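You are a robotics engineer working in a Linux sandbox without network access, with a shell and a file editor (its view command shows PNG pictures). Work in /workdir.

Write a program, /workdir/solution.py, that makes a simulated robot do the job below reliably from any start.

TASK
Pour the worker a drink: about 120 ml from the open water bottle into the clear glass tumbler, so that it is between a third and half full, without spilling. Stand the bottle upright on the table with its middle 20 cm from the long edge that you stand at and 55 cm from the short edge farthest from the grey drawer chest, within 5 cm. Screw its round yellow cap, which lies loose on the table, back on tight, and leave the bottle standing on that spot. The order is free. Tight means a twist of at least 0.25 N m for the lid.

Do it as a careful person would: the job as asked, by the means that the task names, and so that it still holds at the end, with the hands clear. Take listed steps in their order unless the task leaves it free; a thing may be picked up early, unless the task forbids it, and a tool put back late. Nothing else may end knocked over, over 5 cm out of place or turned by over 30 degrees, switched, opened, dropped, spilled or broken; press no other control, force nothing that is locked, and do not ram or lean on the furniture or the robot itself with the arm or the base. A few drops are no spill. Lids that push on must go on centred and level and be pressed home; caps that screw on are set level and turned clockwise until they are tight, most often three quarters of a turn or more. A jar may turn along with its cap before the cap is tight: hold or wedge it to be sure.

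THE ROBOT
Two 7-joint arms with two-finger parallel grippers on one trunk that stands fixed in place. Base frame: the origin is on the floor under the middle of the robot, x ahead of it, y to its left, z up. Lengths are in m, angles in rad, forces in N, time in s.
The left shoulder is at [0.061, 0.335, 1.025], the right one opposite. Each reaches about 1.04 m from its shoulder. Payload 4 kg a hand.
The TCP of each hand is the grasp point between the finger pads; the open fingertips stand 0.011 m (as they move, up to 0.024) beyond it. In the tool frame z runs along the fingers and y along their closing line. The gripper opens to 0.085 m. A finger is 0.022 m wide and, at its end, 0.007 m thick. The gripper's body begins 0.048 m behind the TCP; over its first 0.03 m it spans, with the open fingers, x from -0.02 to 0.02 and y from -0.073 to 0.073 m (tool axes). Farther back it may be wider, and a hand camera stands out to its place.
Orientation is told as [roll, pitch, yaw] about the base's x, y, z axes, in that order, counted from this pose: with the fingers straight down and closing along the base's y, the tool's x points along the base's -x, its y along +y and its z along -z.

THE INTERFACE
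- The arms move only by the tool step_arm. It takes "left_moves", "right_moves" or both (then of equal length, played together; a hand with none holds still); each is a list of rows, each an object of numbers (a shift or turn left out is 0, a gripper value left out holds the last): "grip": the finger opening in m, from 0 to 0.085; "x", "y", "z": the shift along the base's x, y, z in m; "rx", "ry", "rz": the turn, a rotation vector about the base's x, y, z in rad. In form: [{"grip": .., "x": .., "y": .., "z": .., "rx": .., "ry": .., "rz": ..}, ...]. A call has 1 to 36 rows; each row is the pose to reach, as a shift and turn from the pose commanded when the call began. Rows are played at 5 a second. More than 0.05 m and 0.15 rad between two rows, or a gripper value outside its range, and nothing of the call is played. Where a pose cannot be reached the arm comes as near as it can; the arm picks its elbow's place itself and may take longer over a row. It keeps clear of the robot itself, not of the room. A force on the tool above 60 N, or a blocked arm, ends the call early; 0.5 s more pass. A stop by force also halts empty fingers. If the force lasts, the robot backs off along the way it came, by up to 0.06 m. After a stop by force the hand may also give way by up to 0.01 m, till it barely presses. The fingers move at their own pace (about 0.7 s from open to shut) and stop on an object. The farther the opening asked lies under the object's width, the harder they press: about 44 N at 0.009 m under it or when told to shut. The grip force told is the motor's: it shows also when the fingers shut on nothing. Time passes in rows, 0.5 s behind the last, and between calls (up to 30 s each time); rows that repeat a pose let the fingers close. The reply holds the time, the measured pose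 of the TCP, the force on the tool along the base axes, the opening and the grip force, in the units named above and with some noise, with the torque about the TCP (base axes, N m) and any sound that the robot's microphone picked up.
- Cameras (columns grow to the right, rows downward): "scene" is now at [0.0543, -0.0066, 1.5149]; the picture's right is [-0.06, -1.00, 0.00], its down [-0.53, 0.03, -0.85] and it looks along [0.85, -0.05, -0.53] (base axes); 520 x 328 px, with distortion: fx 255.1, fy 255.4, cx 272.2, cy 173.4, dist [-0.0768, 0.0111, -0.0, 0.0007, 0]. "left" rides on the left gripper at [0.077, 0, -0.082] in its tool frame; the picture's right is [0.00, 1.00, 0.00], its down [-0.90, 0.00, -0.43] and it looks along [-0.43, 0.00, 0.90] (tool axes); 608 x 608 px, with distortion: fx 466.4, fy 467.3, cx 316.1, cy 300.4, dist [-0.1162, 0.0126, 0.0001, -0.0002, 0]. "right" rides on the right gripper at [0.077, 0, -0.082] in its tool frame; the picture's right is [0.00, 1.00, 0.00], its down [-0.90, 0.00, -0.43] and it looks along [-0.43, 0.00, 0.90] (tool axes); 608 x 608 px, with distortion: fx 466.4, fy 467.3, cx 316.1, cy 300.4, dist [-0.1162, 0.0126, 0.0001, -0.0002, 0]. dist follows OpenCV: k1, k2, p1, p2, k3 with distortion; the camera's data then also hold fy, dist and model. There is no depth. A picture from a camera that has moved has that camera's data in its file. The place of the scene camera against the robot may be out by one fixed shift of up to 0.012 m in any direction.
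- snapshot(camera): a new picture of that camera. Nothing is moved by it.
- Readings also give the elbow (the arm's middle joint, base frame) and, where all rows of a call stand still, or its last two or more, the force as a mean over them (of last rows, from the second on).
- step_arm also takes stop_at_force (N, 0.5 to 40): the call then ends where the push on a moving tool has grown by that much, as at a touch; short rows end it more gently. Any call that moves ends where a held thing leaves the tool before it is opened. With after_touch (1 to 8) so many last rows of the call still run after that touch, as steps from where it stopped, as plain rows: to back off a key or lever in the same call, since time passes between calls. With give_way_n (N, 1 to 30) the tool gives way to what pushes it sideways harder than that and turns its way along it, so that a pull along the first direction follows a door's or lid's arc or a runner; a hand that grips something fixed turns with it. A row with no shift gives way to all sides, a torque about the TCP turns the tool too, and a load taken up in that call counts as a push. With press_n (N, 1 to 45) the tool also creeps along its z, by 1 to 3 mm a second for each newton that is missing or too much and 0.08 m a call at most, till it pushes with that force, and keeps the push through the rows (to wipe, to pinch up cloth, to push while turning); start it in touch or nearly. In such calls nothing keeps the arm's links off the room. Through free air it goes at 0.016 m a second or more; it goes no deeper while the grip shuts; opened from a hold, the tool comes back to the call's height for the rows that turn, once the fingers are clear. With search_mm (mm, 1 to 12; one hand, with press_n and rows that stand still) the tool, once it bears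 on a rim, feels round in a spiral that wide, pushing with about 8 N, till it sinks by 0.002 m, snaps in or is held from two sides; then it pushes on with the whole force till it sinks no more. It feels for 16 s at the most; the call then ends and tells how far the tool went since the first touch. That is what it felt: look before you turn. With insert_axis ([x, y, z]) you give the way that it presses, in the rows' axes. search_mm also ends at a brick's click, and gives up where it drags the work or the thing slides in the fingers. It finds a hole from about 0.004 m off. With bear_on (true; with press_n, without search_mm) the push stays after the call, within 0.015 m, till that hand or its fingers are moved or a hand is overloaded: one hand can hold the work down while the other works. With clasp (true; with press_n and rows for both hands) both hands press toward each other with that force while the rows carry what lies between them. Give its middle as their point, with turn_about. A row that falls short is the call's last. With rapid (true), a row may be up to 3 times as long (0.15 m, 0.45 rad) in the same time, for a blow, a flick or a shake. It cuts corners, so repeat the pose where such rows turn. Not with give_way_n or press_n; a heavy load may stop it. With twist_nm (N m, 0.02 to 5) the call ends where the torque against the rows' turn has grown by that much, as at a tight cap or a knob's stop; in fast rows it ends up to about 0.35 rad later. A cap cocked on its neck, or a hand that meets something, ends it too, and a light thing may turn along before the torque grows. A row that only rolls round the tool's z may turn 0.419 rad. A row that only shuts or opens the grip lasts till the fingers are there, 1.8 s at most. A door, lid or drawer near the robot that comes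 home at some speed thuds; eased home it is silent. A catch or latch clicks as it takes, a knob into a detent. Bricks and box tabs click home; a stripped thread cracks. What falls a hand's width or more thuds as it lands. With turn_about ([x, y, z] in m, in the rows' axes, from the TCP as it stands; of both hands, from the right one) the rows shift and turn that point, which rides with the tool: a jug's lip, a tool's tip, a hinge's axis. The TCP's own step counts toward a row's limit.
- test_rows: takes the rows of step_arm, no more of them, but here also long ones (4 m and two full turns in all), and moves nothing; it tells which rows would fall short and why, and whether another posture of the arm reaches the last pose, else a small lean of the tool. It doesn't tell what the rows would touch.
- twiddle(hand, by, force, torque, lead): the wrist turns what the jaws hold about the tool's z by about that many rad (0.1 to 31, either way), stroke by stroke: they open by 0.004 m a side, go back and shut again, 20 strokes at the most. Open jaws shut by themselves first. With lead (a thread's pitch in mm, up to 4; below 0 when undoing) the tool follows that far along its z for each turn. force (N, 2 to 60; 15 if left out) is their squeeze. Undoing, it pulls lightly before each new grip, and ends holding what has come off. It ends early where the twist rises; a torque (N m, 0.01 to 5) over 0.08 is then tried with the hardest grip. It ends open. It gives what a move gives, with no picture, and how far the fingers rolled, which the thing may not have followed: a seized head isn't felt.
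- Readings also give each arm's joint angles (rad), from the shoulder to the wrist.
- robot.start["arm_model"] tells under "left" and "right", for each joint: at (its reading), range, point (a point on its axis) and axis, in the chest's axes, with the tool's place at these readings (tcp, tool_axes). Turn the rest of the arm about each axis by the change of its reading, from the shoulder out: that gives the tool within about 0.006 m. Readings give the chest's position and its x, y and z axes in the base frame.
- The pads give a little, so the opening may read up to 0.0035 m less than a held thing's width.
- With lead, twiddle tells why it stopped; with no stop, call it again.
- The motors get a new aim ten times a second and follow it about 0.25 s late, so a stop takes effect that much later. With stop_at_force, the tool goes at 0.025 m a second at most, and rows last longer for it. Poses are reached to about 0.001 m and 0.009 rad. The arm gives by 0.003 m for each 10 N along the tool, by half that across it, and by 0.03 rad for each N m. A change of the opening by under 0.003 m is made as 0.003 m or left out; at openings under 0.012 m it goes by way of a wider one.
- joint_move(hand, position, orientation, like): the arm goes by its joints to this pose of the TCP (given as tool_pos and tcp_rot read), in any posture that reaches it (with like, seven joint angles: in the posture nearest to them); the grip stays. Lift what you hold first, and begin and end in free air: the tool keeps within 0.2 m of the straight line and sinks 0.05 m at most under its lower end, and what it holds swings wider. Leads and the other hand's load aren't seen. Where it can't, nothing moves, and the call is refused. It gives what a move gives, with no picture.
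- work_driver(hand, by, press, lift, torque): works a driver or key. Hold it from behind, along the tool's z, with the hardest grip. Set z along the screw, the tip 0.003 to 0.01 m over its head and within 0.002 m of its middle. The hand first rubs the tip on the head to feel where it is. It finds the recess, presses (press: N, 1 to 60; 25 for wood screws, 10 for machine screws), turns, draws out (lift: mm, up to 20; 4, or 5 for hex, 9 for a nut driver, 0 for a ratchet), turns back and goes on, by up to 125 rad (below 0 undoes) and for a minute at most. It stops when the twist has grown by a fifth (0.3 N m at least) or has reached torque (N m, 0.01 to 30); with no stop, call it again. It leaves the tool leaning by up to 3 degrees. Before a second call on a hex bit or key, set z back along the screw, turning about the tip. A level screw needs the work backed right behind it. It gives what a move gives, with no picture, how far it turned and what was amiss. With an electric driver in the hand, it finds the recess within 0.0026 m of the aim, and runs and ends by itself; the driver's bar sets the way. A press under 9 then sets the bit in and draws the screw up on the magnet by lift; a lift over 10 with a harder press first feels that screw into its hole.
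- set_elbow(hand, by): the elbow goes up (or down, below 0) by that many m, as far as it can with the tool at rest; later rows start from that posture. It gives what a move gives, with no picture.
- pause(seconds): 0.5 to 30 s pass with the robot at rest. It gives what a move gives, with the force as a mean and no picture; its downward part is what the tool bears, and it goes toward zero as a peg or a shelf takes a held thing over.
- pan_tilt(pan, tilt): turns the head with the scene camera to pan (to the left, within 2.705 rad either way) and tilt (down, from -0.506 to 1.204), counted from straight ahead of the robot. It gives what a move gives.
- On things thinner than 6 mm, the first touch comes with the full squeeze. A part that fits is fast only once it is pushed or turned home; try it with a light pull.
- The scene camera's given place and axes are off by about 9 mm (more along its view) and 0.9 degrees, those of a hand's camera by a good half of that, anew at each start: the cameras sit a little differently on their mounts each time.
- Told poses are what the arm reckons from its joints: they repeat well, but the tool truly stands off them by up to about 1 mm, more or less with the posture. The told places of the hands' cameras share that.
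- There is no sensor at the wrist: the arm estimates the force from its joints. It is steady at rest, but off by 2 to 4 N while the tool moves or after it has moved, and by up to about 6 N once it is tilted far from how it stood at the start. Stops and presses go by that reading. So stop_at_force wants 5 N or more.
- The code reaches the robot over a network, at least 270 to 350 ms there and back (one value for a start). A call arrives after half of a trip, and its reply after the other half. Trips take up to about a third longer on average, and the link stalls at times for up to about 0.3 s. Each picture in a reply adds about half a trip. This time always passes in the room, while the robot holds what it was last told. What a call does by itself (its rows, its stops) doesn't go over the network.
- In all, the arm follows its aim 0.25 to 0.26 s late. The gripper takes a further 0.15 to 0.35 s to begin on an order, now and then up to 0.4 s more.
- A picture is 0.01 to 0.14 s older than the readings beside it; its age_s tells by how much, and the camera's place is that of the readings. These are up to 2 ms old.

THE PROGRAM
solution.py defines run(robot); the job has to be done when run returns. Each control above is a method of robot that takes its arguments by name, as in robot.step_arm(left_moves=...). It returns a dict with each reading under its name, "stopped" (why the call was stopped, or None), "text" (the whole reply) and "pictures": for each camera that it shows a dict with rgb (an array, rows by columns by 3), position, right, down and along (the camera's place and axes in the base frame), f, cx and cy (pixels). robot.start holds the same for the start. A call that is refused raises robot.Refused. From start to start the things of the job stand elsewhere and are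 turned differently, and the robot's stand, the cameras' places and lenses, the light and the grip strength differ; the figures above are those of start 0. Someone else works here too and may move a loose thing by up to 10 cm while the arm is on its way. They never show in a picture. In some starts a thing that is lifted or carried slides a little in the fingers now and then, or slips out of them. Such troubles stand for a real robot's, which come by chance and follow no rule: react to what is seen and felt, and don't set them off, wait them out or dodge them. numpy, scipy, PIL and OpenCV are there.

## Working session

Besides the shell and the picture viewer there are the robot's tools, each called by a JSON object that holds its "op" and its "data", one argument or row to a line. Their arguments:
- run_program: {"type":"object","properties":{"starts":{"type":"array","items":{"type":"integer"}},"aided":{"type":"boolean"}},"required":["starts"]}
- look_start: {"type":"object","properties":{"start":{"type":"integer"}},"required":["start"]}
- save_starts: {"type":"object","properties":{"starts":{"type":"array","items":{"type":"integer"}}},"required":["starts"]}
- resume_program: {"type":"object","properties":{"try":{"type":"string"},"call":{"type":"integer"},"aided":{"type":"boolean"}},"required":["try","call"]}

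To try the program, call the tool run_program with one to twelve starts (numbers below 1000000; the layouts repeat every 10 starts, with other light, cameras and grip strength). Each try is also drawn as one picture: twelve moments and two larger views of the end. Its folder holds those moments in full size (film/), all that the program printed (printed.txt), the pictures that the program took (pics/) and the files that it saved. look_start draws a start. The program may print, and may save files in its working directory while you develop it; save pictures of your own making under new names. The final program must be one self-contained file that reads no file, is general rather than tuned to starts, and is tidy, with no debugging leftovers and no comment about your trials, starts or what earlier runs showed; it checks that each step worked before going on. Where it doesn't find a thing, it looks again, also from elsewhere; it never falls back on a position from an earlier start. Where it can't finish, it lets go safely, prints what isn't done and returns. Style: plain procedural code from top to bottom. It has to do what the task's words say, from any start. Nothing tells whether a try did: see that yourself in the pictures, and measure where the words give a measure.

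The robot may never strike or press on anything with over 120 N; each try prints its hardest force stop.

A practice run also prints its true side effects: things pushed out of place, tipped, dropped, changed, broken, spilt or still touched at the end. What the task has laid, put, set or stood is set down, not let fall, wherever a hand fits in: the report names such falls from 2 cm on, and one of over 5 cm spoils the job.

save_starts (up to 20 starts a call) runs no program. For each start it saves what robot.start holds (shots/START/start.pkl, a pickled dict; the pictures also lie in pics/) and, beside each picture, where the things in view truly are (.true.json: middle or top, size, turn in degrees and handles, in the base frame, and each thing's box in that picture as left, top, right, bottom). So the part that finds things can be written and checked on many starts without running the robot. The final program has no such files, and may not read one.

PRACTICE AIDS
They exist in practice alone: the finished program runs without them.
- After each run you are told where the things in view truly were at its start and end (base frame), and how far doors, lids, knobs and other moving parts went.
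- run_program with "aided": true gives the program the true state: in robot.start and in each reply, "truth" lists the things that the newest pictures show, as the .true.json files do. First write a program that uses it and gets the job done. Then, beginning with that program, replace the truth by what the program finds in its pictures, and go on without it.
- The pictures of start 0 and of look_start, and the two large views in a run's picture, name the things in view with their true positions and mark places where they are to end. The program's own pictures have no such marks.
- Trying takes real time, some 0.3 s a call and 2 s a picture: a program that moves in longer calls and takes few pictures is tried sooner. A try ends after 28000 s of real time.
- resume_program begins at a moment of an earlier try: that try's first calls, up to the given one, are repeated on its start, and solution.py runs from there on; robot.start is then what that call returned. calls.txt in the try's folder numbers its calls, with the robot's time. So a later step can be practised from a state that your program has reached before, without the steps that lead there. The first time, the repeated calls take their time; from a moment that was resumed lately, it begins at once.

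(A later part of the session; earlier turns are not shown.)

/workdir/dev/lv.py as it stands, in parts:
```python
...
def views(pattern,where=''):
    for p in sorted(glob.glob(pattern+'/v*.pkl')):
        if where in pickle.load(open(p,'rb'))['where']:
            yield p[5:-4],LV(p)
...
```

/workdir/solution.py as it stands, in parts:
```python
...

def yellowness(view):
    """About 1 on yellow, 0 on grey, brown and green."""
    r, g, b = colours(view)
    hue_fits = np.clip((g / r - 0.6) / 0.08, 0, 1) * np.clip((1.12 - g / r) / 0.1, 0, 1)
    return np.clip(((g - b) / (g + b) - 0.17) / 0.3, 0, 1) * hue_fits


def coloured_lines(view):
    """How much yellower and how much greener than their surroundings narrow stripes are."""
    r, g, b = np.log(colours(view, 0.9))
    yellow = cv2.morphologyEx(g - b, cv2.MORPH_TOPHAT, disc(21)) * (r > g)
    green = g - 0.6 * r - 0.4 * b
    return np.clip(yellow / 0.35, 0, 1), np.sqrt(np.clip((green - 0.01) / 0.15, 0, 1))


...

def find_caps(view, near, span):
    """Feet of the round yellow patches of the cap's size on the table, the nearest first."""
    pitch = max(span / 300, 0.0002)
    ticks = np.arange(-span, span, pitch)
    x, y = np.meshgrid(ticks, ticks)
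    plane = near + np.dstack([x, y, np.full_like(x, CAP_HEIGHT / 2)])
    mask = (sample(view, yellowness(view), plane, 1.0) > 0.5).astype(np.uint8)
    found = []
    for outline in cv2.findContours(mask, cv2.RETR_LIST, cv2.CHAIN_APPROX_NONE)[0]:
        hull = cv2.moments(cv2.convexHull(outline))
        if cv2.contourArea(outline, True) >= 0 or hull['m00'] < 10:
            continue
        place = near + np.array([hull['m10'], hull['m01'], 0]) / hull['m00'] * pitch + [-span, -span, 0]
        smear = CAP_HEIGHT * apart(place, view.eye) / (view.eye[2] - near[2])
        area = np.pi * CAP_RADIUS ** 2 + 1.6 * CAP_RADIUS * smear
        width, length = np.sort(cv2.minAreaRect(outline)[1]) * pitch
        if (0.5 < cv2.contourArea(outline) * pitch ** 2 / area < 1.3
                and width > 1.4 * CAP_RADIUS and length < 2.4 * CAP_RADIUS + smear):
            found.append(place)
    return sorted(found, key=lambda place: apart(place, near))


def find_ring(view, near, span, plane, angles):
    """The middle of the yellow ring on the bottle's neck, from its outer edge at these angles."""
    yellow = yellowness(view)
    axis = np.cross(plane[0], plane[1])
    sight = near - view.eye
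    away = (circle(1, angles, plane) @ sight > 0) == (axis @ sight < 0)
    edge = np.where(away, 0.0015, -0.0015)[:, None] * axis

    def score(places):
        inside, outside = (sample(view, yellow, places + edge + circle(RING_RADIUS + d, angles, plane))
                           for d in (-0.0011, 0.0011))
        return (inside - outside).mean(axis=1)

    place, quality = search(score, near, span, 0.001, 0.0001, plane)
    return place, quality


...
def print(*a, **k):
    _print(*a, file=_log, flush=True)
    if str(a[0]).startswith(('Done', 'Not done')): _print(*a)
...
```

```bash
cd /workdir; cat src/d_job.py; cat dev/debug.py; cat dev/build.sh; cat dev/s.py; cat dev/lv.py
```

```text
# ---------------------------------------------------------------- looking round

# Where each hand looks at the table from: place, yaw and lean.
LOOKOUTS = {
    'left': [([0.50, 0.40, 1.17], 0.1, 0.2), ([0.58, 0.16, 1.15], -0.3, 0.3),
             ([0.56, 0.58, 1.12], 0.3, 0.3), ([0.44, 0.30, 1.20], -0.2, 0.1)],
    'right': [([0.53, -0.16, 1.20], 0.0, 0.22), ([0.60, -0.34, 1.12], -0.3, 0.3),
              ([0.62, -0.06, 1.12], 0.1, 0.35), ([0.44, -0.22, 1.20], -0.3, 0.1)],
}
GLASS_SEEN, BOTTLE_SEEN, LABEL_SEEN = 0.3, 0.45, 0.2


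def note_missing(job, view):
    """Fills in whatever isn't known yet and shows in this view."""
    if job.front is None:
        job.front, job.inward = find_front_edge(view) or (None, None)
    if job.front is None:
        return
    if job.corner is None:
        job.corner = find_left_edge(view, job.front, job.inward)
    middle = on_table(view.eye)
    middle += (0.28 - (middle - job.front) @ job.inward) * job.inward
    if job.glass is None:
        place, quality = find_glass(view, middle, 0.3)
        job.glass = place if quality > GLASS_SEEN else None
    if job.bottle is None:
        place, quality = find_bottle(view, middle, 0.3)
        job.bottle = place if quality > BOTTLE_SEEN else None
    if job.cap is None:
        job.cap = next((place for place in find_caps(view, middle, 0.4)
                        if 0 < (place - job.front) @ job.inward < 0.5), None)


def look_round(job, hands):
    """Looks from one lookout after another till the table's corner and all three things are known."""
    for turn_number in range(4):
        for hand in hands:
            place, yaw, lean = LOOKOUTS[hand][turn_number]
            take_posture(job, hand, 'hanging')
            travel(job, hand, place, hanging_hand(yaw, lean))
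            view = look(job, hand)
            job.overview.setdefault(hand, view)
            note_missing(job, view)
            stand_by(job, hand)
            missing = [name for name in ('corner', 'glass', 'bottle', 'cap') if getattr(job, name) is None]
            if not missing:
                return
    raise Unable('not found: ' + ', '.join(missing))


def look_again(job, name):
    setattr(job, name, None)
    hands = [hand for hand in ('left', 'right') if hand != job.carrier and not (hand == 'left' and job.cap_hold is not None)]
    for hand in hands:
        stand_by(job, hand)
    look_round(job, hands)


def goal_spot(job):
    return job.corner + SPOT_FROM_FRONT * job.inward - SPOT_FROM_LEFT * np.cross(UP, job.inward)


# ---------------------------------------------------------------- handling the bottle

GRASP_HEIGHT = 0.085
CARRY_HEIGHT = 0.025
SQUEEZED_WIDTH = 0.056
BOTTLE_GRIP_N = 17.0


def side_approach(job, hand, foot):
    """The yaw at which this hand best comes at a bottle there."""
    def cost(yaw):
        axes = level_hand(yaw)
        poses = [(foot + GRASP_HEIGHT * UP - back * axes[:, 2], axes) for back in (0, 0.035, 0.07)]
        return (3 * max(0.025 - clearance(job, hand, poses, OPEN, bottle=False), 0)
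                + max(0.34 - stretch(job, hand, *poses[-1]), 0)
                + 3 * max(stretch(job, hand, *poses[0]) - 0.7, 0)
                + 0.02 * abs(yaw - bearing(job.shoulder[hand], foot)))

    return min(-SIDE[hand] * np.arange(-0.5, 1.35, 0.05), key=cost)


def sight_bottle(job, hand, yaw, back, height, dip):
    """Where this hand's camera sees the bottle from that far before its last known place."""
    travel(job, hand, job.bottle - back * heading(yaw) + height * UP, level_hand(yaw, dip))
    place, quality = find_bottle(look(job, hand), job.bottle, 0.13)
    return place if quality > BOTTLE_SEEN else None


def grasp_bottle(job, hand):
    """Takes the standing bottle by its label."""
    for _ in range(7):
        take_posture(job, hand, 'level')
        yaw = side_approach(job, hand, job.bottle)
        axes = level_hand(yaw)
        for back, height, dip in ((0.14, 0.20, 0.45), (0.07, GRASP_HEIGHT, 0.0)):
            place = sight_bottle(job, hand, yaw, back, height, dip)
            moved = place is None or apart(place, job.bottle) > 0.015
            job.bottle = job.bottle if place is None else place
            if moved:
                break
        if moved:
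            if place is None and dip > 0:
                look_again(job, 'bottle')
            continue
        grasp = job.bottle + GRASP_HEIGHT * UP + 0.003 * axes[:, 2]
        move(job, hand, grasp - 0.06 * axes[:, 2], axes)
        if not move(job, hand, grasp, axes, 0.01, stop_at_force=10):
            for opening in (0.064, 0.056, 0.052, 0.049, 0.046):
                set_grip(job, hand, opening)
                if job.readings[hand + '_grip_force'] > BOTTLE_GRIP_N:
                    break
            if holds(job, hand, SQUEEZED_WIDTH):
                place, axes = tool(job, hand)
                job.carrier, job.hold = hand, np.array([TABLE_Z - place[2], 0, (job.bottle - place) @ axes[:, 2]])
                job.label_line, quality = find_label_top(look(job, hand), place + axes @ job.hold, axes)
                if quality > LABEL_SEEN and abs(job.label_line) < 0.012:
                    return
        release_bottle(job, hand)
    raise Unable('the bottle could not be grasped')


def bottle_secure(job):
    """Whether the bottle still sits well in the fingers; takes note of a small slide."""
    if not holds(job, job.carrier, SQUEEZED_WIDTH):
        return False
    place, axes = tool(job, job.carrier)
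    line, quality = find_label_top(look(job, job.carrier), place + axes @ job.hold, axes)
    if quality < LABEL_SEEN:
        return False
    job.hold[0] += line - job.label_line
    return abs(job.hold[0] + GRASP_HEIGHT) < 0.008


def held_foot(job):
    place, axes = tool(job, job.carrier)
    return on_table(place + axes @ job.hold)


def upright_pose(job, foot, yaw, height):
    axes = level_hand(yaw)
    return foot + height * UP - axes @ job.hold, axes


def hand_yaw(job, hand):
    return bearing((0, 0), tool(job, hand)[1][:, 2])


def stand_bottle(job):
    """Lowers the held bottle till the table bears it."""
    pose = upright_pose(job, held_foot(job), hand_yaw(job, job.carrier), -0.002)
    move(job, job.carrier, *pose, 0.005, stop_at_force=10)
    job.bottle = held_foot(job)


def release_bottle(job, hand):
    set_grip(job, hand, 0.068)
    set_grip(job, hand, OPEN)
    job.carrier = job.hold = None
    place, axes = tool(job, hand)
    move(job, hand, place - 0.075 * axes[:, 2], axes, 0.02)


def carry_bottle(job, hand, foot, yaw):
    """Brings the bottle upright to just above a place, taking it anew if it slips."""
    for _ in range(6):
        if job.carrier is None:
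            grasp_bottle(job, hand)
        stopped = move(job, hand, *upright_pose(job, held_foot(job), hand_yaw(job, hand), CARRY_HEIGHT), 0.01)
        if not stopped and bottle_secure(job):
            stopped = travel(job, hand, *upright_pose(job, foot, yaw, CARRY_HEIGHT), 0.018)
            if not stopped and bottle_secure(job):
                job.bottle = held_foot(job)
                return
        stand_bottle(job)
        release_bottle(job, hand)
    raise Unable('the bottle could not be carried')


def put_bottle(job, hand, foot):
    """Stands the bottle on a place and keeps hold of it."""
    carry_bottle(job, hand, foot, side_approach(job, hand, foot))
    stand_bottle(job)


def leave_bottle(job, hand):
    """Stands the bottle on its spot, lets go and checks that it is there."""
    for _ in range(3):
        put_bottle(job, hand, goal_spot(job))
        release_bottle(job, hand)
        place = sight_bottle(job, hand, hand_yaw(job, hand), 0.14, 0.20, 0.45)
        if place is None:
            look_again(job, 'bottle')
        else:
            job.bottle = place
        if apart(job.bottle, goal_spot(job)) < 0.02:
            stand_by(job, hand)
            return
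    raise Unable('the bottle does not stand on its spot')


# ---------------------------------------------------------------- handling the cap

CAP_GRIP_HEIGHT = FINGERTIP + 0.0025
OVER_BOTTLE = 0.26
ROLLS = np.array([-0.3, -1.7, -np.pi])


def capping_spot(job):
    """A bare place, well in from the edge, that the left hand reaches from straight above the bottle."""
    view = job.overview['left']
    bare = bare_table(view)
    patch = np.concatenate([circle(radius, all_round(36)) for radius in (0.015, 0.025, 0.035, 0.045)])
    goal = goal_spot(job)

    def cost(place):
        reach = stretch(job, 'left', place + OVER_BOTTLE * UP, FINGERS_DOWN)
        return (0.5 * max(reach - 0.69, 0) + 20 * max(reach - 0.715, 0)
                - 0.3 * depth_on_table(job, place)
                + 3 * max(0.16 - apart(place, job.glass), 0)
                + 2 * max(0.15 - apart(place, job.bottle), 0)
                + max(0.16 - apart(place, goal), 0) + 0.1 * apart(place, goal)
                + 1 - sample(view, bare, place + patch[None], 0.5).mean())

    return min((goal + (depth - SPOT_FROM_FRONT) * job.inward + left * np.cross(UP, job.inward)
                for depth in np.arange(0.05, 0.25, 0.005) for left in np.arange(0, 0.3, 0.01)), key=cost)


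def cap_pose(job, foot, lean, roll):
    """The left hand's pose that holds a cap lying there with the ends of the fingers."""
    yaw = bearing(job.shoulder['left'], foot) if lean else 0.0
    axes = hanging_hand(yaw, lean, roll)
    height = CAP_GRIP_HEIGHT - FINGERTIP * (1 - np.cos(lean)) + 0.011 * np.sin(lean)
    return foot + height * UP - (height - 0.008) * np.tan(lean) * heading(yaw), axes


def lean_to_reach(job, foot):
    return next((lean for lean in np.arange(0.1, 0.7, 0.05)
                 if stretch(job, 'left', *cap_pose(job, foot, lean, 0)) < 0.7), 0.7)


def sight_cap(job, lean):
    """Measures the cap's place from above with the hand rolled three ways."""
    poses = [cap_pose(job, job.cap, lean, roll) for roll in ROLLS]
    sweep = [cap_pose(job, job.cap, lean, roll) for roll in np.linspace(*ROLLS[::2], 12)]
    back = next((back for back in np.arange(0.05, 0.23, 0.02)
                 if clearance(job, 'left', [(p - back * r[:, 2], r) for p, r in sweep], OPEN) > 0.015), 0.23)
    travel(job, 'left', poses[0][0] - max(back, 0.12) * poses[0][1][:, 2], poses[0][1])
    sightings = []
    for place, axes in poses:
        move(job, 'left', place - back * axes[:, 2], axes)
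        view = look(job, 'left')
        found = find_caps(view, job.cap, 0.13)
        if not found:
            look_again(job, 'cap')
            return False
        found = find_caps(view, found[0], 0.04) or found
        if apart(found[0], job.cap) > 0.025:
            job.cap = found[0]
            return False
        sightings.append((view, found[0] + CAP_HEIGHT / 2 * UP))
    place = calibrate(job, 'left', sightings)
    job.cap = on_table(sightings[-1][1] if place is None else place)
    return place is not None


def pick_cap(job, lean):
    """One try at taking the cap and lifting it a little."""
    take_posture(job, 'left', 'hanging')
    if not sight_cap(job, lean):
        return False

    def room(roll):
        return min(clearance(job, 'left', [cap_pose(job, job.cap, lean, roll)], 0.05), 0.02)

    roll = max(np.linspace(*ROLLS[::2], 9), key=lambda roll: room(roll) - 0.002 * abs(roll - ROLLS[-1]))
    place, axes = cap_pose(job, job.cap, lean, roll)
    set_grip(job, 'left', 0.05)
    move(job, 'left', tool(job, 'left')[0], axes)
    move(job, 'left', place - 0.025 * axes[:, 2], axes)
    found = find_caps(look(job, 'left'), job.cap, 0.04)
    if found and apart(found[0], job.cap) < 0.004 and not move(job, 'left', place, axes, 0.006, stop_at_force=10):
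        move_exactly(job, 'left', place, axes)
        set_grip(job, 'left', 0.023)
        if holds(job, 'left', 2 * CAP_RADIUS):
            grasp, axes = tool(job, 'left')
            job.cap_hold = axes.T @ (job.cap - grasp) * [1, 0, 1]
            if not move(job, 'left', place + 0.02 * UP, axes, 0.008) and holds(job, 'left', 2 * CAP_RADIUS):
                return True
    let_go_of_cap(job)
    return False


def let_go_of_cap(job):
    """Sets the cap down below the hand if it is still held, and draws back with open fingers."""
    place, axes = tool(job, 'left')
    if job.cap_hold is not None:
        job.cap = on_table(place + axes @ job.cap_hold)
        if holds(job, 'left', 2 * CAP_RADIUS):
            move(job, 'left', job.cap - axes @ job.cap_hold, axes, 0.006, stop_at_force=10)
    job.cap_hold = None
    set_grip(job, 'left', 0.05)
    place, axes = tool(job, 'left')
    if place[2] < TABLE_Z + 0.1:
        move(job, 'left', place - 0.1 * axes[:, 2], axes, 0.025)
    set_grip(job, 'left', OPEN)


def cap_handy(job):
    """Whether the cap can be taken from straight above, also with the bottle on its spot."""
    return (stretch(job, 'left', job.cap + 0.1 * UP, FINGERS_DOWN) < 0.715
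            and apart(job.cap, goal_spot(job)) > 0.13 and apart(job.cap, job.bottle) > 0.09)


def fetch_cap(job):
    """Leaning as far as it must, the left hand lays the cap where it can take it straight."""
    for _ in range(8):
        if cap_handy(job):
            return
        spot = capping_spot(job)
        if pick_cap(job, lean_to_reach(job, job.cap)):
            axes = tool(job, 'left')[1]
            travel(job, 'left', spot + 0.02 * UP - axes @ job.cap_hold, axes, 0.025)
            let_go_of_cap(job)
            found = find_caps(look(job, 'left'), job.cap, 0.13)
            if found:
                job.cap = found[0]
            else:
                look_again(job, 'cap')
    raise Unable('the cap could not be fetched')


# ---------------------------------------------------------------- pouring

WATCH_YAW, WATCH_DIP, WATCH_DISTANCE = 0.9, 0.7, 0.29
POUR_YAW = -0.25
FIRST_TILT, LAST_TILT = np.radians([45.0, 110.0])
ML_PER_RAD = 1000.0         # the most that tilting further lets out of this bottle
DRAIN_S, STOP_S = 2.8, 0.7  # how long the flow goes on at a steady tilt, and when tilting back
WATER_SEEN = 0.025


def watch_glass(job):
    """Puts the right camera where it looks at the tumbler, and measures its place."""
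    for _ in range(5):
        take_posture(job, 'right', 'watching')
        axes = hanging_hand(WATCH_YAW, np.pi / 2 - WATCH_DIP - CAMERA_LEAN)
        eye = job.glass + 0.07 * UP - WATCH_DISTANCE * heading(WATCH_YAW, WATCH_DIP)
        travel(job, 'right', eye - axes @ CAMERA_PLACE, axes)
        view = look(job, 'right')
        place = find_glass(view, job.glass, 0.13)[0]
        sight = place + GLASS_HEIGHT * UP - view.eye
        place, quality = max((find_glass(view, place + share * sight, 0.004) for share in np.arange(-0.06, 0.061, 0.01)),
                             key=lambda found: found[1])
        if quality < GLASS_SEEN:
            look_again(job, 'glass')
            continue
        moved = apart(place, job.glass) > 0.02
        job.glass = on_table(place)
        if not moved:
            # The rim's known size tells how high the camera really is.
            job.mount['right'][:3] += view.axes.T @ (job.glass - place)
            return make_view(view.picture, job.mount['right'])
    raise Unable('the tumbler could not be kept in view')


def pour_pose(job, tilt, mouth):
    """The left hand's pose at this tilt; mouth is the middle of the bottle's mouth in its frame."""
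    upright = level_hand(POUR_YAW)
    axes = turn(tilt * upright[:, 2]) @ upright
    over_table = CARRY_HEIGHT + BOTTLE_HEIGHT * np.cos(tilt) + 0.032 * np.sin(tilt)
    back = np.interp(tilt, [0, FIRST_TILT], [0.13, 0.012])
    lip = job.glass - back * upright[:, 1] + max(GLASS_HEIGHT + 0.025, over_table) * UP
    return lip - axes @ (mouth + [0, MOUTH_RADIUS, 0]), axes


def tilt_bottle(job, end, mouth, pace):
    tilts = job.tilt + (end - job.tilt) * eased(int(1.5 * abs(end - job.tilt) / pace) + 1)
    stopped = follow(job, 'left', [pour_pose(job, tilt, mouth) for tilt in tilts])
    job.tilt = end
    return stopped


def sight_mouth(job, view, mouth):
    """The mouth's place in the left hand's frame, corrected by where the neck's ring shows."""
    place, axes = tool(job, 'left')
    expected = place + axes @ (mouth - [BOTTLE_HEIGHT - RING_HEIGHT, 0, 0])
    ring, quality = find_ring(view, expected, 0.025, axes.T[1:], all_round(32))
    if quality < 0.2:
        return None
    sight = (ring - view.eye) / np.linalg.norm(ring - view.eye)
    across = np.eye(3) - np.outer(sight, sight)
    slips = across @ axes[:, ::2]
    shift = np.linalg.solve(slips.T @ slips + 0.1 * np.eye(2), slips.T @ across @ (ring - expected))
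    return mouth + [shift[0], 0, shift[1]]


def water_in_glass(job, view):
    level, contrast = find_level(view, job.glass)
    return millilitres(level) if contrast > WATER_SEEN else 0.0


def pour_once(job):
    """Tilts the bottle over the tumbler till the drink is in or something has moved."""
    mouth = job.hold + [BOTTLE_HEIGHT, 0, 0]
    stopped = tilt_bottle(job, FIRST_TILT, mouth, 0.06)
    then, flow = job.readings['time'], 0.0
    while not stopped and holds(job, 'left', SQUEEZED_WIDTH) and job.tilt < LAST_TILT:
        now, view = job.readings['time'], look(job, 'right')
        glass, quality = find_glass(view, job.glass, 0.008)
        if quality < 0.6 * GLASS_SEEN or apart(glass, job.glass) > 0.006:
            break
        seen = sight_mouth(job, view, mouth) if job.tilt > 1.25 else None
        mouth = mouth if seen is None else (mouth + seen) / 2
        poured = max(water_in_glass(job, view), job.poured)
        if now > then:
            flow = 0.3 * flow + 0.7 * (poured - job.poured) / (now - then)
        then, job.poured = now, poured
        if poured + flow * STOP_S > DRINK_ML - 1:
            break
        longest = np.interp(np.degrees(job.tilt), [60, 70, 78], np.radians([6.0, 3.0, 1.3]))
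        step = 0.5 * (DRINK_ML - poured - flow * DRAIN_S) / ML_PER_RAD
        step = longest if poured == 0 else np.clip(step, 0.004 if flow < 2 else 0.0, longest)
        stopped = tilt_bottle(job, job.tilt + step, mouth, 0.06)
    tilt_bottle(job, min(job.tilt, max(job.tilt - 0.3, FIRST_TILT)), mouth, 0.12)
    tilt_bottle(job, 0.0, mouth, 0.07)


def pour(job):
    watch_glass(job)
    for _ in range(6):
        glass = job.glass
        carry_bottle(job, 'left', glass + 0.141 * heading(POUR_YAW + np.pi / 2), POUR_YAW)
        watch_glass(job)
        if apart(glass, job.glass) > 0.01:
            continue
        pour_once(job)
        if not bottle_secure(job):
            stand_bottle(job)
            release_bottle(job, 'left')
        job.poured = water_in_glass(job, watch_glass(job))
        if job.poured > DRINK_ML - 10:
            stand_by(job, 'right')
            return
    raise Unable('the tumbler holds only %.0f ml' % job.poured)


# ---------------------------------------------------------------- capping

CAP_SINKS = 0.0065          # how far the cap drops over the neck before it is turned
THREAD_LEAD_MM = 3.0


def cap_in_fingers(job):
    """The held cap's foot as the left camera shows it, in the tool's frame."""
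    place, axes = tool(job, 'left')
    found = find_caps(look(job, 'left'), place + axes @ job.cap_hold, 0.04)
    return axes.T @ (found[0] - place) if found else None


def sight_neck(job):
    """The place of the bottle's foot, from its neck as seen past the held cap."""
    near = job.bottle + RING_HEIGHT * UP
    sightings = []
    for roll in ROLLS[1:]:
        axes = hanging_hand(0, 0, roll)
        if move(job, 'left', on_table(near) + OVER_BOTTLE * UP, axes):
            return None
        view = look(job, 'left')
        arc = bearing(near, view.eye) + np.linspace(-1.3, 1.3, 41)
        near, quality = find_ring(view, near, 0.012, FLAT, arc)
        if quality < 0.25:
            return None
        sightings.append((view, near))
    place = calibrate(job, 'left', sightings)
    return None if place is None else on_table(place)


def seat_cap(job):
    """Lets the held cap down over the neck; true once it has sunk onto the thread."""
    for _ in range(4):
        foot = sight_neck(job)
        if not holds(job, 'left', 2 * CAP_RADIUS):
            return False
        if foot is None:
            continue
        job.bottle = foot
        axes = hanging_hand(0, 0, ROLLS[-1])
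        on_rim = foot + BOTTLE_HEIGHT * UP - axes @ job.cap_hold
        move_exactly(job, 'left', on_rim + 0.003 * UP, axes, 0.01, 0.0004)
        for options in ({}, {'search_mm': 3}):
            order(job, 'step_arm', left_moves=[{}] * 12, press_n=6, **options)
            height = tool(job, 'left')[0][2]
            if height < on_rim[2] - 0.6 * CAP_SINKS and holds(job, 'left', 2 * CAP_RADIUS):
                if options:
                    move(job, 'left', np.array([*on_rim[:2], height]), axes)
                return True
        move(job, 'left', tool(job, 'left')[0] + 0.012 * UP, axes, 0.008)
    return False


def tighten_cap(job):
    """Turns the seated cap; true if it has run down its thread and is tight."""
    rolled = 0.0
    for _ in range(2):
        stopped = order(job, 'twiddle', hand='left', by=8.0, force=20, torque=TWIST, lead=THREAD_LEAD_MM)
        rolled += abs(job.readings['fingers rolled'])
        if stopped and 'torque asked' in stopped:
            break
    else:
        return False
    return rolled > 2.5


def cap_bottle(job):
    leave_bottle(job, 'left')
    for _ in range(8):
        if job.carrier is None:
            grasp_bottle(job, 'right')
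        if apart(job.bottle, goal_spot(job)) > 0.02:
            put_bottle(job, 'right', goal_spot(job))
        fetch_cap(job)
        if not pick_cap(job, 0.0):
            continue
        spot = capping_spot(job)
        taken = cap_in_fingers(job)
        move(job, 'left', *raised(job, 'left', tool(job, 'left'), OVER_BOTTLE), 0.025)
        if holds(job, 'left', 2 * CAP_RADIUS):
            move(job, 'left', spot + OVER_BOTTLE * UP, hanging_hand(0, 0, ROLLS[1]))
        if holds(job, 'left', 2 * CAP_RADIUS):
            now = cap_in_fingers(job)
            put_bottle(job, 'right', spot)
            if seat_cap(job):
                job.cap_hold = None
                tight = tighten_cap(job)
                set_grip(job, 'left', OPEN)
                place, axes = tool(job, 'left')
                move(job, 'left', place + 0.03 * UP, axes, 0.015)
                move(job, 'left', place + 0.03 * UP, hanging_hand(0, 0, ROLLS[1]))
                stand_by(job, 'left')
                if tight:
                    return
                raise Unable('the cap did not come tight')
            put_bottle(job, 'right', goal_spot(job))
        let_go_of_cap(job)
    raise Unable('the cap could not be set on the neck')


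# ---------------------------------------------------------------- the job

def let_go_safely(job):
    if job.carrier is not None:
        if job.tilt > 0:
            tilt_bottle(job, 0.0, job.hold + [BOTTLE_HEIGHT, 0, 0], 0.07)
        stand_bottle(job)
        release_bottle(job, job.carrier)
    if job.cap_hold is not None:
        let_go_of_cap(job)
    for hand in ('left', 'right'):
        stand_by(job, hand)


def run(robot):
    chest = np.array(robot.start['chest position'])
    job = SimpleNamespace(
        robot=robot, readings=robot.start,
        shoulder={hand: chest + arm['point'][1] for hand, arm in robot.start['arm_model'].items()},
        posture={'left': 'hanging', 'right': 'hanging'},
        mount={'left': np.zeros(6), 'right': np.zeros(6)}, sightings={'left': [], 'right': []}, overview={},
        front=None, inward=None, corner=None, glass=None, bottle=None, cap=None,
        carrier=None, hold=None, label_line=0.0, cap_hold=None, tilt=0.0, poured=0.0)
    to_do = ['pour the drink', 'screw the cap on', 'stand the bottle on its spot']
    try:
        look_round(job, ['left', 'right'])
        fetch_cap(job)
        stand_by(job, 'left')
        pour(job)
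        to_do.pop(0)
        cap_bottle(job)
        to_do.pop(0)
        leave_bottle(job, 'right')
        print('Done: about %.0f ml poured, the cap is tight and the bottle is on its spot.' % job.poured)
    except (Unable, robot.Refused) as reason:
        print('Not done: %s (%s).' % (', '.join(to_do), reason))
        let_go_safely(job)


_log = open('log.txt', 'w')
_print = print
def print(*a, **k):
    _print(*a, file=_log, flush=True)
    if str(a[0]).startswith(('Done', 'Not done')): _print(*a)
import pickle as _pk, sys as _sys, time as _time
np.set_printoptions(precision=4, suppress=True, linewidth=200)
_D = {'n': 0, 'job': None, 'truth': {}}
def _stack():
    f = _sys._getframe(2); names = []
    while f and f.f_code.co_name != 'run':
        if not f.f_code.co_name.startswith(('_', '<')) and f.f_code.co_name not in ('follow', 'order'): names.append(f.f_code.co_name)
        f = f.f_back
    return '/'.join(names[::-1])
_order = order
def order(job, control, **a):
    _D['job'] = job
    s = _order(job, control, **a); r = job.readings
    h = a.get('hand') or ('left' if 'left_moves' in a else 'right')
    extra = [l for l in r['text'].split('\n') if not l.startswith(('left', 'right', 'chest', 'head', 'time'))]
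    print('  %6.1f %s %s %s p%s F%s T%s o%.4f g%.1f q%s %s %s' % (r['time'], h[0], _stack(), {k: v for k, v in a.items() if k in ('press_n', 'search_mm', 'by')} or '', r[h + '_tool_pos'], r[h + '_wrist_force'], r[h + '_wrist_torque'][2], r[h + '_opening'], r[h + '_grip_force'], np.round(r[h + '_joint angles'], 1).tolist(), 'STOP ' + s if s else '', extra or ''))
    return s
def look(job, hand):
    r = job.robot.snapshot(camera=hand); p = r['pictures'][hand]
    _D['n'] += 1
    tr = {t['name']: t for t in r.get('truth', []) if t['name'] in ('water bottle', 'tumbler', 'lid')}
    _D['truth'].update(tr)
    meta = {k: v for k, v in p.items() if k != 'rgb'}
    meta.update(hand=hand, where=_stack(), truth=tr, mount=job.mount[hand].copy(), tools={h: tool(job, h) for h in ('left', 'right')}, time=job.readings['time'],
                state={k: getattr(job, k) for k in ('glass', 'bottle', 'cap', 'hold', 'cap_hold', 'tilt', 'poured', 'corner', 'inward')})
    _pk.dump(meta, open('v%03d.pkl' % _D['n'], 'wb')); cv2.imwrite('v%03d.png' % _D['n'], np.ascontiguousarray(p['rgb'][..., ::-1]))
    print('LOOK v%03d %s %s tilt %.1f' % (_D['n'], hand, meta['where'], np.degrees(job.tilt)), [(k[0], t['centre'], t['tilt'], t['yaw']) for k, t in tr.items()])
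    return make_view(p, job.mount[hand])
def _wrap(name):
    f = globals()[name]
    def _g(*a, **k):
        t = _time.time(); r = f(*a, **k)
        if name == 'find_glass' and a[2] == 0.004: return r
        print('    =', name, r, ('mount', a[0].mount[a[1]] * 1000) if name == 'calibrate' else '', '%.2fs' % (_time.time() - t) if _time.time() - t > 0.5 else '')
        return r
    globals()[name] = _g
for _n in ('find_front_edge', 'find_left_edge', 'find_glass', 'find_bottle', 'find_label_top', 'find_caps', 'find_ring', 'find_level', 'calibrate', 'capping_spot', 'sight_mouth', 'cap_in_fingers', 'lean_to_reach', 'tighten_cap', 'seat_cap'):
    _wrap(_n)

cd /workdir; cat src/a_head.py src/b_vision.py src/c_arm.py src/d_job.py > clean.py
if [ "$1" = clean ]; then cp clean.py solution.py; else cat clean.py dev/debug.py $1 > solution.py; fi
python3 -c "import ast;ast.parse(open('solution.py').read())"; wc -l clean.py
# compact log: python3 dev/s.py RUN [from_view] [to_view] [m]  (m: with moves)
import sys,re
run=sys.argv[1]; a=int(sys.argv[2]) if len(sys.argv)>2 else 0; b=int(sys.argv[3]) if len(sys.argv)>3 else 999; moves='m' in sys.argv[4:]
n=0; out=[]
for l in open(run+'/log.txt'):
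    l=re.sub(r'np.float(32|64)\(([^)]*)\)',r'\2',l.rstrip()); l=l.replace('array(','').replace('])',']'); l=re.sub(r'(\d\.\d{4})\d+',r'\1',l); l=re.sub(r' +',' ',l).replace(', 0.75 ]',']').replace(', ',',')
    if l.startswith('LOOK'):
        n=int(l[6:9])
        if a<=n<=b:
            p=l.split(' ',6); w=p[3].split('/')[-1]
            want='l' if 'cap' in w else 'w' if 'bottle' in w or 'neck' in w else 't' if 'glass' in w else ''
            tr=' '.join(m.group(0) for m in re.finditer(r"\('(.)',.*?\)",p[6]) if m.group(1) in want or (w=='look_round'))
            out.append('\n%s %s %s %s %s'%(p[1],p[2][0],w,p[5] if p[5]!='0.0' else '',tr.replace("'",'')))
    elif a<=n<=b:
        if l.startswith(' ='):
            if 'pour_once' in out[-1:][0:1].__str__() and ('find_glass' in l or 'find_ring' in l): out[-1]+=''; continue
            out[-1:]=[(out[-1] if out else '')+l.replace('find_','')]
        elif 'STOP' in l or 'heard' in l or moves or not l.startswith(' '):
            p=l.split(' ')
            if l.startswith(' '): p[3]='/'.join(p[3].split('/')[-2:])
            out.append('\n '+re.sub(r' q\[.*?\]','',' '.join(p))[:260])
print(''.join(out))
exec(open('/workdir/src/a_head.py').read()+open('/workdir/src/b_vision.py').read())
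import pickle, glob
np.set_printoptions(precision=4,suppress=True,linewidth=200)
def LV(p):
    p=p.replace('.pkl','')
    m=pickle.load(open(p+'.pkl','rb')); m['rgb']=cv2.imread(p+'.png')[...,::-1].copy()
    return make_view(m,m['mount'])
def views(pattern,where=''):
    for p in sorted(glob.glob(pattern+'/v*.pkl')):
        if where in pickle.load(open(p,'rb'))['where']:
            yield p[5:-4],LV(p)
def top(v,x0=0.45,x1=1.15,y0=-0.45,y1=0.75,pitch=0.001,z=0.75):
    X,Y=np.meshgrid(np.arange(x1,x0,-pitch),np.arange(y1,y0,-pitch),indexing='ij')
    P=np.dstack([X,Y,np.full_like(X,z)])
    return np.dstack([sample(v,np.ascontiguousarray(v.picture['rgb'][...,c]).astype(np.float32),P) for c in (2,1,0)]).astype(np.uint8)
def unroll(v,glass,img,levels,angles,d):
    sp=circle(1,bearing(glass,v.eye)+angles)
    return sample(v,img,glass+levels[:,None,None]*UP+(bore(levels)[:,None,None]-d)*sp)
```

```bash
cd /workdir; ls runs; ls runs/012_start1 | head -20; cat runs/012_start1/printed.txt | head; ls dev; cat dev/tv.py; python3 - <<'E'
import re
s=open('runs/012_start1/solution.py').read()
i=s.index('def find_caps'); j=s.index('def find_ring'); print(s[i:j])
i=s.index('def yellowness'); j=s.index('def coloured_lines'); print(s[i:j])
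E
```

```text
002_start1
003_start0
004_start0
005_start0
006_start0
007_start0
008_start0
009_start0
010_start0
011_start1
011_start2
012_start1
012_start2
calls.txt
film
film.png
log.txt
pics
printed.txt
solution.py
v001.pkl
v001.png
v002.pkl
v002.png
v003.pkl
v003.png
v004.pkl
v004.png
v005.pkl
v005.png
v006.pkl
v006.png
v007.pkl
Not done: screw the cap on, stand the bottle on its spot (the cap could not be set on the neck).
base.py
build.sh
debug.py
e1.py
e2.py
e3.py
e4.py
e5.py
inhand.py
log.sh
lv.py
s.py
s.sh
tv.py
import pickle, time, sys, glob, json
exec(open('src/a_head.py').read()); exec(open('src/b_vision.py').read())
np.set_printoptions(precision=1, suppress=True, linewidth=160)
def V(f):
    p = pickle.load(open(f + '.pkl', 'rb')); return make_view(p, np.zeros(6))
DBG=False
def find_caps(view, near, span):
    """Feet of the round yellow patches of the cap's size on the table, the nearest first."""
    pitch = max(span / 300, 0.0002)
    ticks = np.arange(-span, span, pitch)
    x, y = np.meshgrid(ticks, ticks)
    plane = near + np.dstack([x, y, np.full_like(x, CAP_HEIGHT / 2)])
    mask = (sample(view, yellowness(view), plane, 1.0) > 0.5).astype(np.uint8)
    found = []
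    for outline in cv2.findContours(mask, cv2.RETR_LIST, cv2.CHAIN_APPROX_NONE)[0]:
        hull = cv2.moments(cv2.convexHull(outline))
        if cv2.contourArea(outline, True) >= 0 or hull['m00'] < 10:
            continue
        place = near + np.array([hull['m10'], hull['m01'], 0]) / hull['m00'] * pitch + [-span, -span, 0]
        smear = CAP_HEIGHT * apart(place, view.eye) / (view.eye[2] - near[2])
        area = np.pi * CAP_RADIUS ** 2 + 1.6 * CAP_RADIUS * smear
        width, length = np.sort(cv2.minAreaRect(outline)[1]) * pitch
        if (0.5 < cv2.contourArea(outline) * pitch ** 2 / area < 1.3
                and width > 1.4 * CAP_RADIUS and length < 2.4 * CAP_RADIUS + smear):
            found.append(place)
    return sorted(found, key=lambda place: apart(place, near))



def yellowness(view):
    """About 1 on yellow, 0 on grey, brown and green."""
    r, g, b = colours(view)
    hue_fits = np.clip((g / r - 0.6) / 0.08, 0, 1) * np.clip((1.12 - g / r) / 0.1, 0, 1)
    return np.clip(((g - b) / (g + b) - 0.17) / 0.3, 0, 1) * hue_fits
```

```bash
cd /workdir; cat > dev/capviews.py <<'E'
exec(open('/workdir/dev/lv.py').read())
for n,v in views('runs/*'):
    t=v.picture['truth'].get('lid')
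    w=v.picture['where']
    if t and ('cap' in w):
        c=np.array(t['centre']); d=c-v.eye
        print(n,w.split('/')[-2:],'dist %.2f elev %.0f'%(np.linalg.norm(d),np.degrees(np.arcsin(-d[2]/np.linalg.norm(d)))),t['centre'],t['tilt'],t['yaw'])
E
python3 dev/capviews.py | cut -c1-150
```

```text
009_start0/v003 ['pick_cap', 'sight_cap'] dist 0.18 elev 72 [0.82, 0.22, 0.756] 0 -90.0
009_start0/v004 ['pick_cap', 'sight_cap'] dist 0.18 elev 48 [0.82, 0.22, 0.756] 0 -90.0
009_start0/v005 ['pick_cap', 'sight_cap'] dist 0.19 elev 24 [0.82, 0.22, 0.756] 0 -90.0
009_start0/v006 ['fetch_cap', 'pick_cap'] dist 0.15 elev 22 [0.82, 0.22, 0.756] 0 -90.0
009_start0/v007 ['fetch_cap'] dist 0.28 elev 48 [0.826, -0.004, 0.766] 90 -36.0
009_start0/v012 ['look_again', 'look_round'] dist 0.51 elev 52 [0.826, -0.004, 0.766] 90 -36.0
010_start0/v003 ['pick_cap', 'sight_cap'] dist 0.18 elev 50 [0.82, 0.22, 0.756] 0 -90.0
010_start0/v004 ['pick_cap', 'sight_cap'] dist 0.17 elev 63 [0.82, 0.22, 0.756] 0 -90.0
010_start0/v005 ['pick_cap', 'sight_cap'] dist 0.17 elev 79 [0.82, 0.22, 0.756] 0 -90.0
010_start0/v006 ['fetch_cap', 'pick_cap'] dist 0.15 elev 70 [0.82, 0.22, 0.756] 0 -90.0
010_start0/v007 ['fetch_cap'] dist 0.22 elev 81 [0.682, 0.24, 0.756] 0 -89.0
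010_start0/v040 ['carry_bottle', 'bottle_secure'] dist 0.32 elev 34 [0.682, 0.24, 0.756] 0 -89.0
010_start0/v041 ['carry_bottle', 'bottle_secure'] dist 0.22 elev 56 [0.682, 0.24, 0.756] 0 -89.0
010_start0/v042 ['leave_bottle', 'sight_bottle'] dist 0.32 elev 70 [0.682, 0.24, 0.756] 0 -89.0
010_start0/v043 ['grasp_bottle', 'sight_bottle'] dist 0.38 elev 52 [0.682, 0.24, 0.756] 0 -89.0
010_start0/v044 ['grasp_bottle', 'sight_bottle'] dist 0.27 elev 35 [0.682, 0.24, 0.756] 0 -89.0
010_start0/v045 ['cap_bottle', 'grasp_bottle'] dist 0.24 elev 40 [0.682, 0.24, 0.756] 0 -89.0
010_start0/v046 ['grasp_bottle', 'sight_bottle'] dist 0.38 elev 52 [0.682, 0.24, 0.756] 0 -89.0
010_start0/v047 ['grasp_bottle', 'sight_bottle'] dist 0.27 elev 36 [0.682, 0.24, 0.756] 0 -89.0
010_start0/v048 ['cap_bottle', 'grasp_bottle'] dist 0.24 elev 40 [0.682, 0.24, 0.756] 0 -89.0
010_start0/v049 ['grasp_bottle', 'sight_bottle'] dist 0.38 elev 52 [0.682, 0.24, 0.756] 0 -89.0
010_start0/v050 ['grasp_bottle', 'sight_bottle'] dist 0.27 elev 36 [0.682, 0.24, 0.756] 0 -89.0
010_start0/v051 ['cap_bottle', 'grasp_bottle'] dist 0.24 elev 40 [0.682, 0.24, 0.756] 0 -89.0
010_start0/v052 ['grasp_bottle', 'sight_bottle'] dist 0.38 elev 52 [0.682, 0.24, 0.756] 0 -89.0
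010_start0/v053 ['grasp_bottle', 'sight_bottle'] dist 0.27 elev 36 [0.682, 0.24, 0.756] 0 -89.0
010_start0/v054 ['cap_bottle', 'grasp_bottle'] dist 0.24 elev 40 [0.682, 0.24, 0.756] 0 -89.0
010_start0/v055 ['grasp_bottle', 'sight_bottle'] dist 0.38 elev 52 [0.682, 0.24, 0.756] 0 -89.0
010_start0/v056 ['grasp_bottle', 'sight_bottle'] dist 0.27 elev 36 [0.682, 0.24, 0.756] 0 -89.0
010_start0/v057 ['cap_bottle', 'grasp_bottle'] dist 0.24 elev 40 [0.682, 0.24, 0.756] 0 -89.0
010_start0/v058 ['grasp_bottle', 'sight_bottle'] dist 0.38 elev 52 [0.682, 0.24, 0.756] 0 -89.0
010_start0/v059 ['grasp_bottle', 'sight_bottle'] dist 0.27 elev 36 [0.682, 0.24, 0.756] 0 -89.0
010_start0/v060 ['cap_bottle', 'grasp_bottle'] dist 0.24 elev 40 [0.682, 0.24, 0.756] 0 -89.0
010_start0/v061 ['grasp_bottle', 'sight_bottle'] dist 0.38 elev 52 [0.682, 0.24, 0.756] 0 -89.0
010_start0/v062 ['grasp_bottle', 'sight_bottle'] dist 0.27 elev 36 [0.682, 0.24, 0.756] 0 -89.0
010_start0/v063 ['cap_bottle', 'grasp_bottle'] dist 0.24 elev 41 [0.682, 0.24, 0.756] 0 -89.0
011_start2/v003 ['pick_cap', 'sight_cap'] dist 0.17 elev 58 [0.77, 0.22, 0.756] 0 -90.0
011_start2/v004 ['pick_cap', 'sight_cap'] dist 0.17 elev 63 [0.77, 0.22, 0.756] 0 -90.0
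011_start2/v005 ['pick_cap', 'sight_cap'] dist 0.17 elev 68 [0.77, 0.22, 0.756] 0 -90.0
011_start2/v006 ['fetch_cap', 'pick_cap'] dist 0.15 elev 65 [0.77, 0.22, 0.756] 0 -90.0
011_start2/v007 ['fetch_cap'] dist 0.22 elev 75 [0.679, 0.25, 0.756] 0 -90.0
012_start1/v003 ['pick_cap', 'sight_cap'] dist 0.17 elev 58 [0.72, 0.22, 0.756] 0 -90.0
012_start1/v004 ['pick_cap', 'sight_cap'] dist 0.17 elev 62 [0.72, 0.22, 0.756] 0 -90.0
012_start1/v005 ['pick_cap', 'sight_cap'] dist 0.17 elev 69 [0.72, 0.22, 0.756] 0 -90.0
012_start1/v006 ['fetch_cap', 'pick_cap'] dist 0.15 elev 63 [0.72, 0.22, 0.756] 0 -90.0
012_start1/v007 ['fetch_cap'] dist 0.22 elev 74 [0.684, 0.269, 0.756] 0 -90.0
012_start1/v042 ['carry_bottle', 'bottle_secure'] dist 0.25 elev 47 [0.684, 0.269, 0.756] 0 -90.0
012_start1/v043 ['leave_bottle', 'sight_bottle'] dist 0.36 elev 57 [0.684, 0.269, 0.756] 0 -90.0
012_start1/v044 ['grasp_bottle', 'sight_bottle'] dist 0.43 elev 44 [0.684, 0.269, 0.756] 0 -90.0
012_start1/v045 ['grasp_bottle', 'sight_bottle'] dist 0.33 elev 29 [0.684, 0.269, 0.756] 0 -90.0
012_start1/v046 ['cap_bottle', 'grasp_bottle'] dist 0.28 elev 35 [0.684, 0.269, 0.756] 0 -90.0
012_start1/v047 ['pick_cap', 'sight_cap'] dist 0.17 elev 64 [0.684, 0.269, 0.756] 0 -90.0
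012_start1/v048 ['pick_cap', 'sight_cap'] dist 0.17 elev 63 [0.684, 0.269, 0.756] 0 -90.0
012_start1/v049 ['pick_cap', 'sight_cap'] dist 0.17 elev 62 [0.684, 0.269, 0.756] 0 -90.0
012_start1/v050 ['cap_bottle', 'pick_cap'] dist 0.15 elev 58 [0.684, 0.269, 0.756] 0 -90.0
012_start1/v051 ['cap_bottle', 'cap_in_fingers'] dist 0.13 elev 52 [0.684, 0.269, 0.777] 0 -90.0
012_start1/v052 ['pick_cap', 'sight_cap'] dist 0.18 elev 60 [0.696, 0.271, 0.756] 180 -60.0
012_start1/v053 ['look_again', 'look_round'] dist 0.57 elev 57 [0.696, 0.271, 0.756] 180 -60.0
012_start1/v054 ['pick_cap', 'sight_cap'] dist 0.17 elev 63 [0.696, 0.271, 0.756] 180 -60.0
012_start1/v055 ['look_again', 'look_round'] dist 0.57 elev 57 [0.696, 0.271, 0.756] 180 -60.0
012_start1/v056 ['pick_cap', 'sight_cap'] dist 0.17 elev 62 [0.696, 0.271, 0.756] 180 -60.0
012_start1/v057 ['look_again', 'look_round'] dist 0.57 elev 57 [0.696, 0.271, 0.756] 180 -60.0
012_start1/v058 ['pick_cap', 'sight_cap'] dist 0.17 elev 62 [0.696, 0.271, 0.756] 180 -60.0
012_start1/v059 ['look_again', 'look_round'] dist 0.57 elev 57 [0.696, 0.271, 0.756] 180 -60.0
012_start1/v060 ['pick_cap', 'sight_cap'] dist 0.17 elev 62 [0.696, 0.271, 0.756] 180 -60.0
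012_start1/v061 ['look_again', 'look_round'] dist 0.57 elev 57 [0.696, 0.271, 0.756] 180 -60.0
012_start1/v062 ['pick_cap', 'sight_cap'] dist 0.17 elev 62 [0.696, 0.271, 0.756] 180 -60.0
012_start1/v063 ['look_again', 'look_round'] dist 0.57 elev 57 [0.696, 0.271, 0.756] 180 -60.0
012_start1/v064 ['pick_cap', 'sight_cap'] dist 0.17 elev 62 [0.696, 0.271, 0.756] 180 -60.0
012_start1/v065 ['look_again', 'look_round'] dist 0.57 elev 57 [0.696, 0.271, 0.756] 180 -60.0
012_start2/v003 ['pick_cap', 'sight_cap'] dist 0.17 elev 58 [0.77, 0.22, 0.756] 0 -90.0
012_start2/v004 ['pick_cap', 'sight_cap'] dist 0.17 elev 63 [0.77, 0.22, 0.756] 0 -90.0
012_start2/v005 ['pick_cap', 'sight_cap'] dist 0.17 elev 68 [0.77, 0.22, 0.756] 0 -90.0
012_start2/v006 ['fetch_cap', 'pick_cap'] dist 0.15 elev 65 [0.77, 0.22, 0.756] 0 -90.0
012_start2/v007 ['fetch_cap'] dist 0.22 elev 75 [0.68, 0.25, 0.756] 0 -90.0
012_start2/v044 ['carry_bottle', 'bottle_secure'] dist 0.22 elev 56 [0.68, 0.25, 0.756] 0 -90.0
012_start2/v045 ['leave_bottle', 'sight_bottle'] dist 0.33 elev 66 [0.68, 0.25, 0.756] 0 -90.0
012_start2/v046 ['grasp_bottle', 'sight_bottle'] dist 0.39 elev 49 [0.68, 0.25, 0.756] 0 -90.0
012_start2/v047 ['grasp_bottle', 'sight_bottle'] dist 0.28 elev 35 [0.68, 0.25, 0.756] 0 -90.0
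012_start2/v048 ['grasp_bottle', 'sight_bottle'] dist 0.39 elev 50 [0.68, 0.25, 0.756] 0 -90.0
012_start2/v049 ['grasp_bottle', 'sight_bottle'] dist 0.28 elev 35 [0.68, 0.25, 0.756] 0 -90.0
012_start2/v050 ['grasp_bottle', 'sight_bottle'] dist 0.39 elev 50 [0.68, 0.25, 0.756] 0 -90.0
012_start2/v051 ['grasp_bottle', 'sight_bottle'] dist 0.28 elev 34 [0.68, 0.25, 0.756] 0 -90.0
012_start2/v052 ['cap_bottle', 'grasp_bottle'] dist 0.24 elev 41 [0.68, 0.25, 0.756] 0 -90.0
012_start2/v053 ['pick_cap', 'sight_cap'] dist 0.17 elev 62 [0.68, 0.25, 0.756] 0 -90.0
012_start2/v054 ['pick_cap', 'sight_cap'] dist 0.17 elev 62 [0.68, 0.25, 0.756] 0 -90.0
012_start2/v055 ['pick_cap', 'sight_cap'] dist 0.17 elev 63 [0.68, 0.25, 0.756] 0 -90.0
012_start2/v056 ['cap_bottle', 'pick_cap'] dist 0.15 elev 59 [0.68, 0.25, 0.756] 0 -90.0
012_start2/v057 ['cap_bottle', 'cap_in_fingers'] dist 0.13 elev 53 [0.68, 0.249, 0.776] 0 -90.0
012_start2/v058 ['cap_bottle', 'cap_in_fingers'] dist 0.13 elev 52 [0.678, 0.249, 0.99] 0 -172.0
012_start2/v059 ['carry_bottle', 'bottle_secure'] dist 0.19 elev -16 [0.678, 0.249, 0.99] 0 -172.0
012_start2/v060 ['carry_bottle', 'bottle_secure'] dist 0.09 elev -35 [0.679, 0.249, 0.991] 1 -172.0
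012_start2/v061 ['grasp_bottle', 'sight_bottle'] dist 0.19 elev 20 [0.678, 0.249, 0.99] 0 -172.0
012_start2/v062 ['grasp_bottle', 'sight_bottle'] dist 0.16 elev -29 [0.678, 0.249, 0.99] 0 -172.0
012_start2/v063 ['grasp_bottle', 'sight_bottle'] dist 0.08 elev 57 [0.678, 0.249, 0.99] 0 -172.0
012_start2/v064 ['look_again', 'look_round'] dist 0.55 elev 30 [0.678, 0.249, 0.99] 0 -172.0
012_start2/v065 ['look_again', 'look_round'] dist 0.61 elev 17 [0.678, 0.249, 0.99] 0 -172.0
012_start2/v066 ['look_again', 'look_round'] dist 0.40 elev 27 [0.678, 0.249, 0.99] 0 -172.0
012_start2/v067 ['look_again', 'look_round'] dist 0.61 elev 27 [0.678, 0.248, 0.99] 0 -172.0
```

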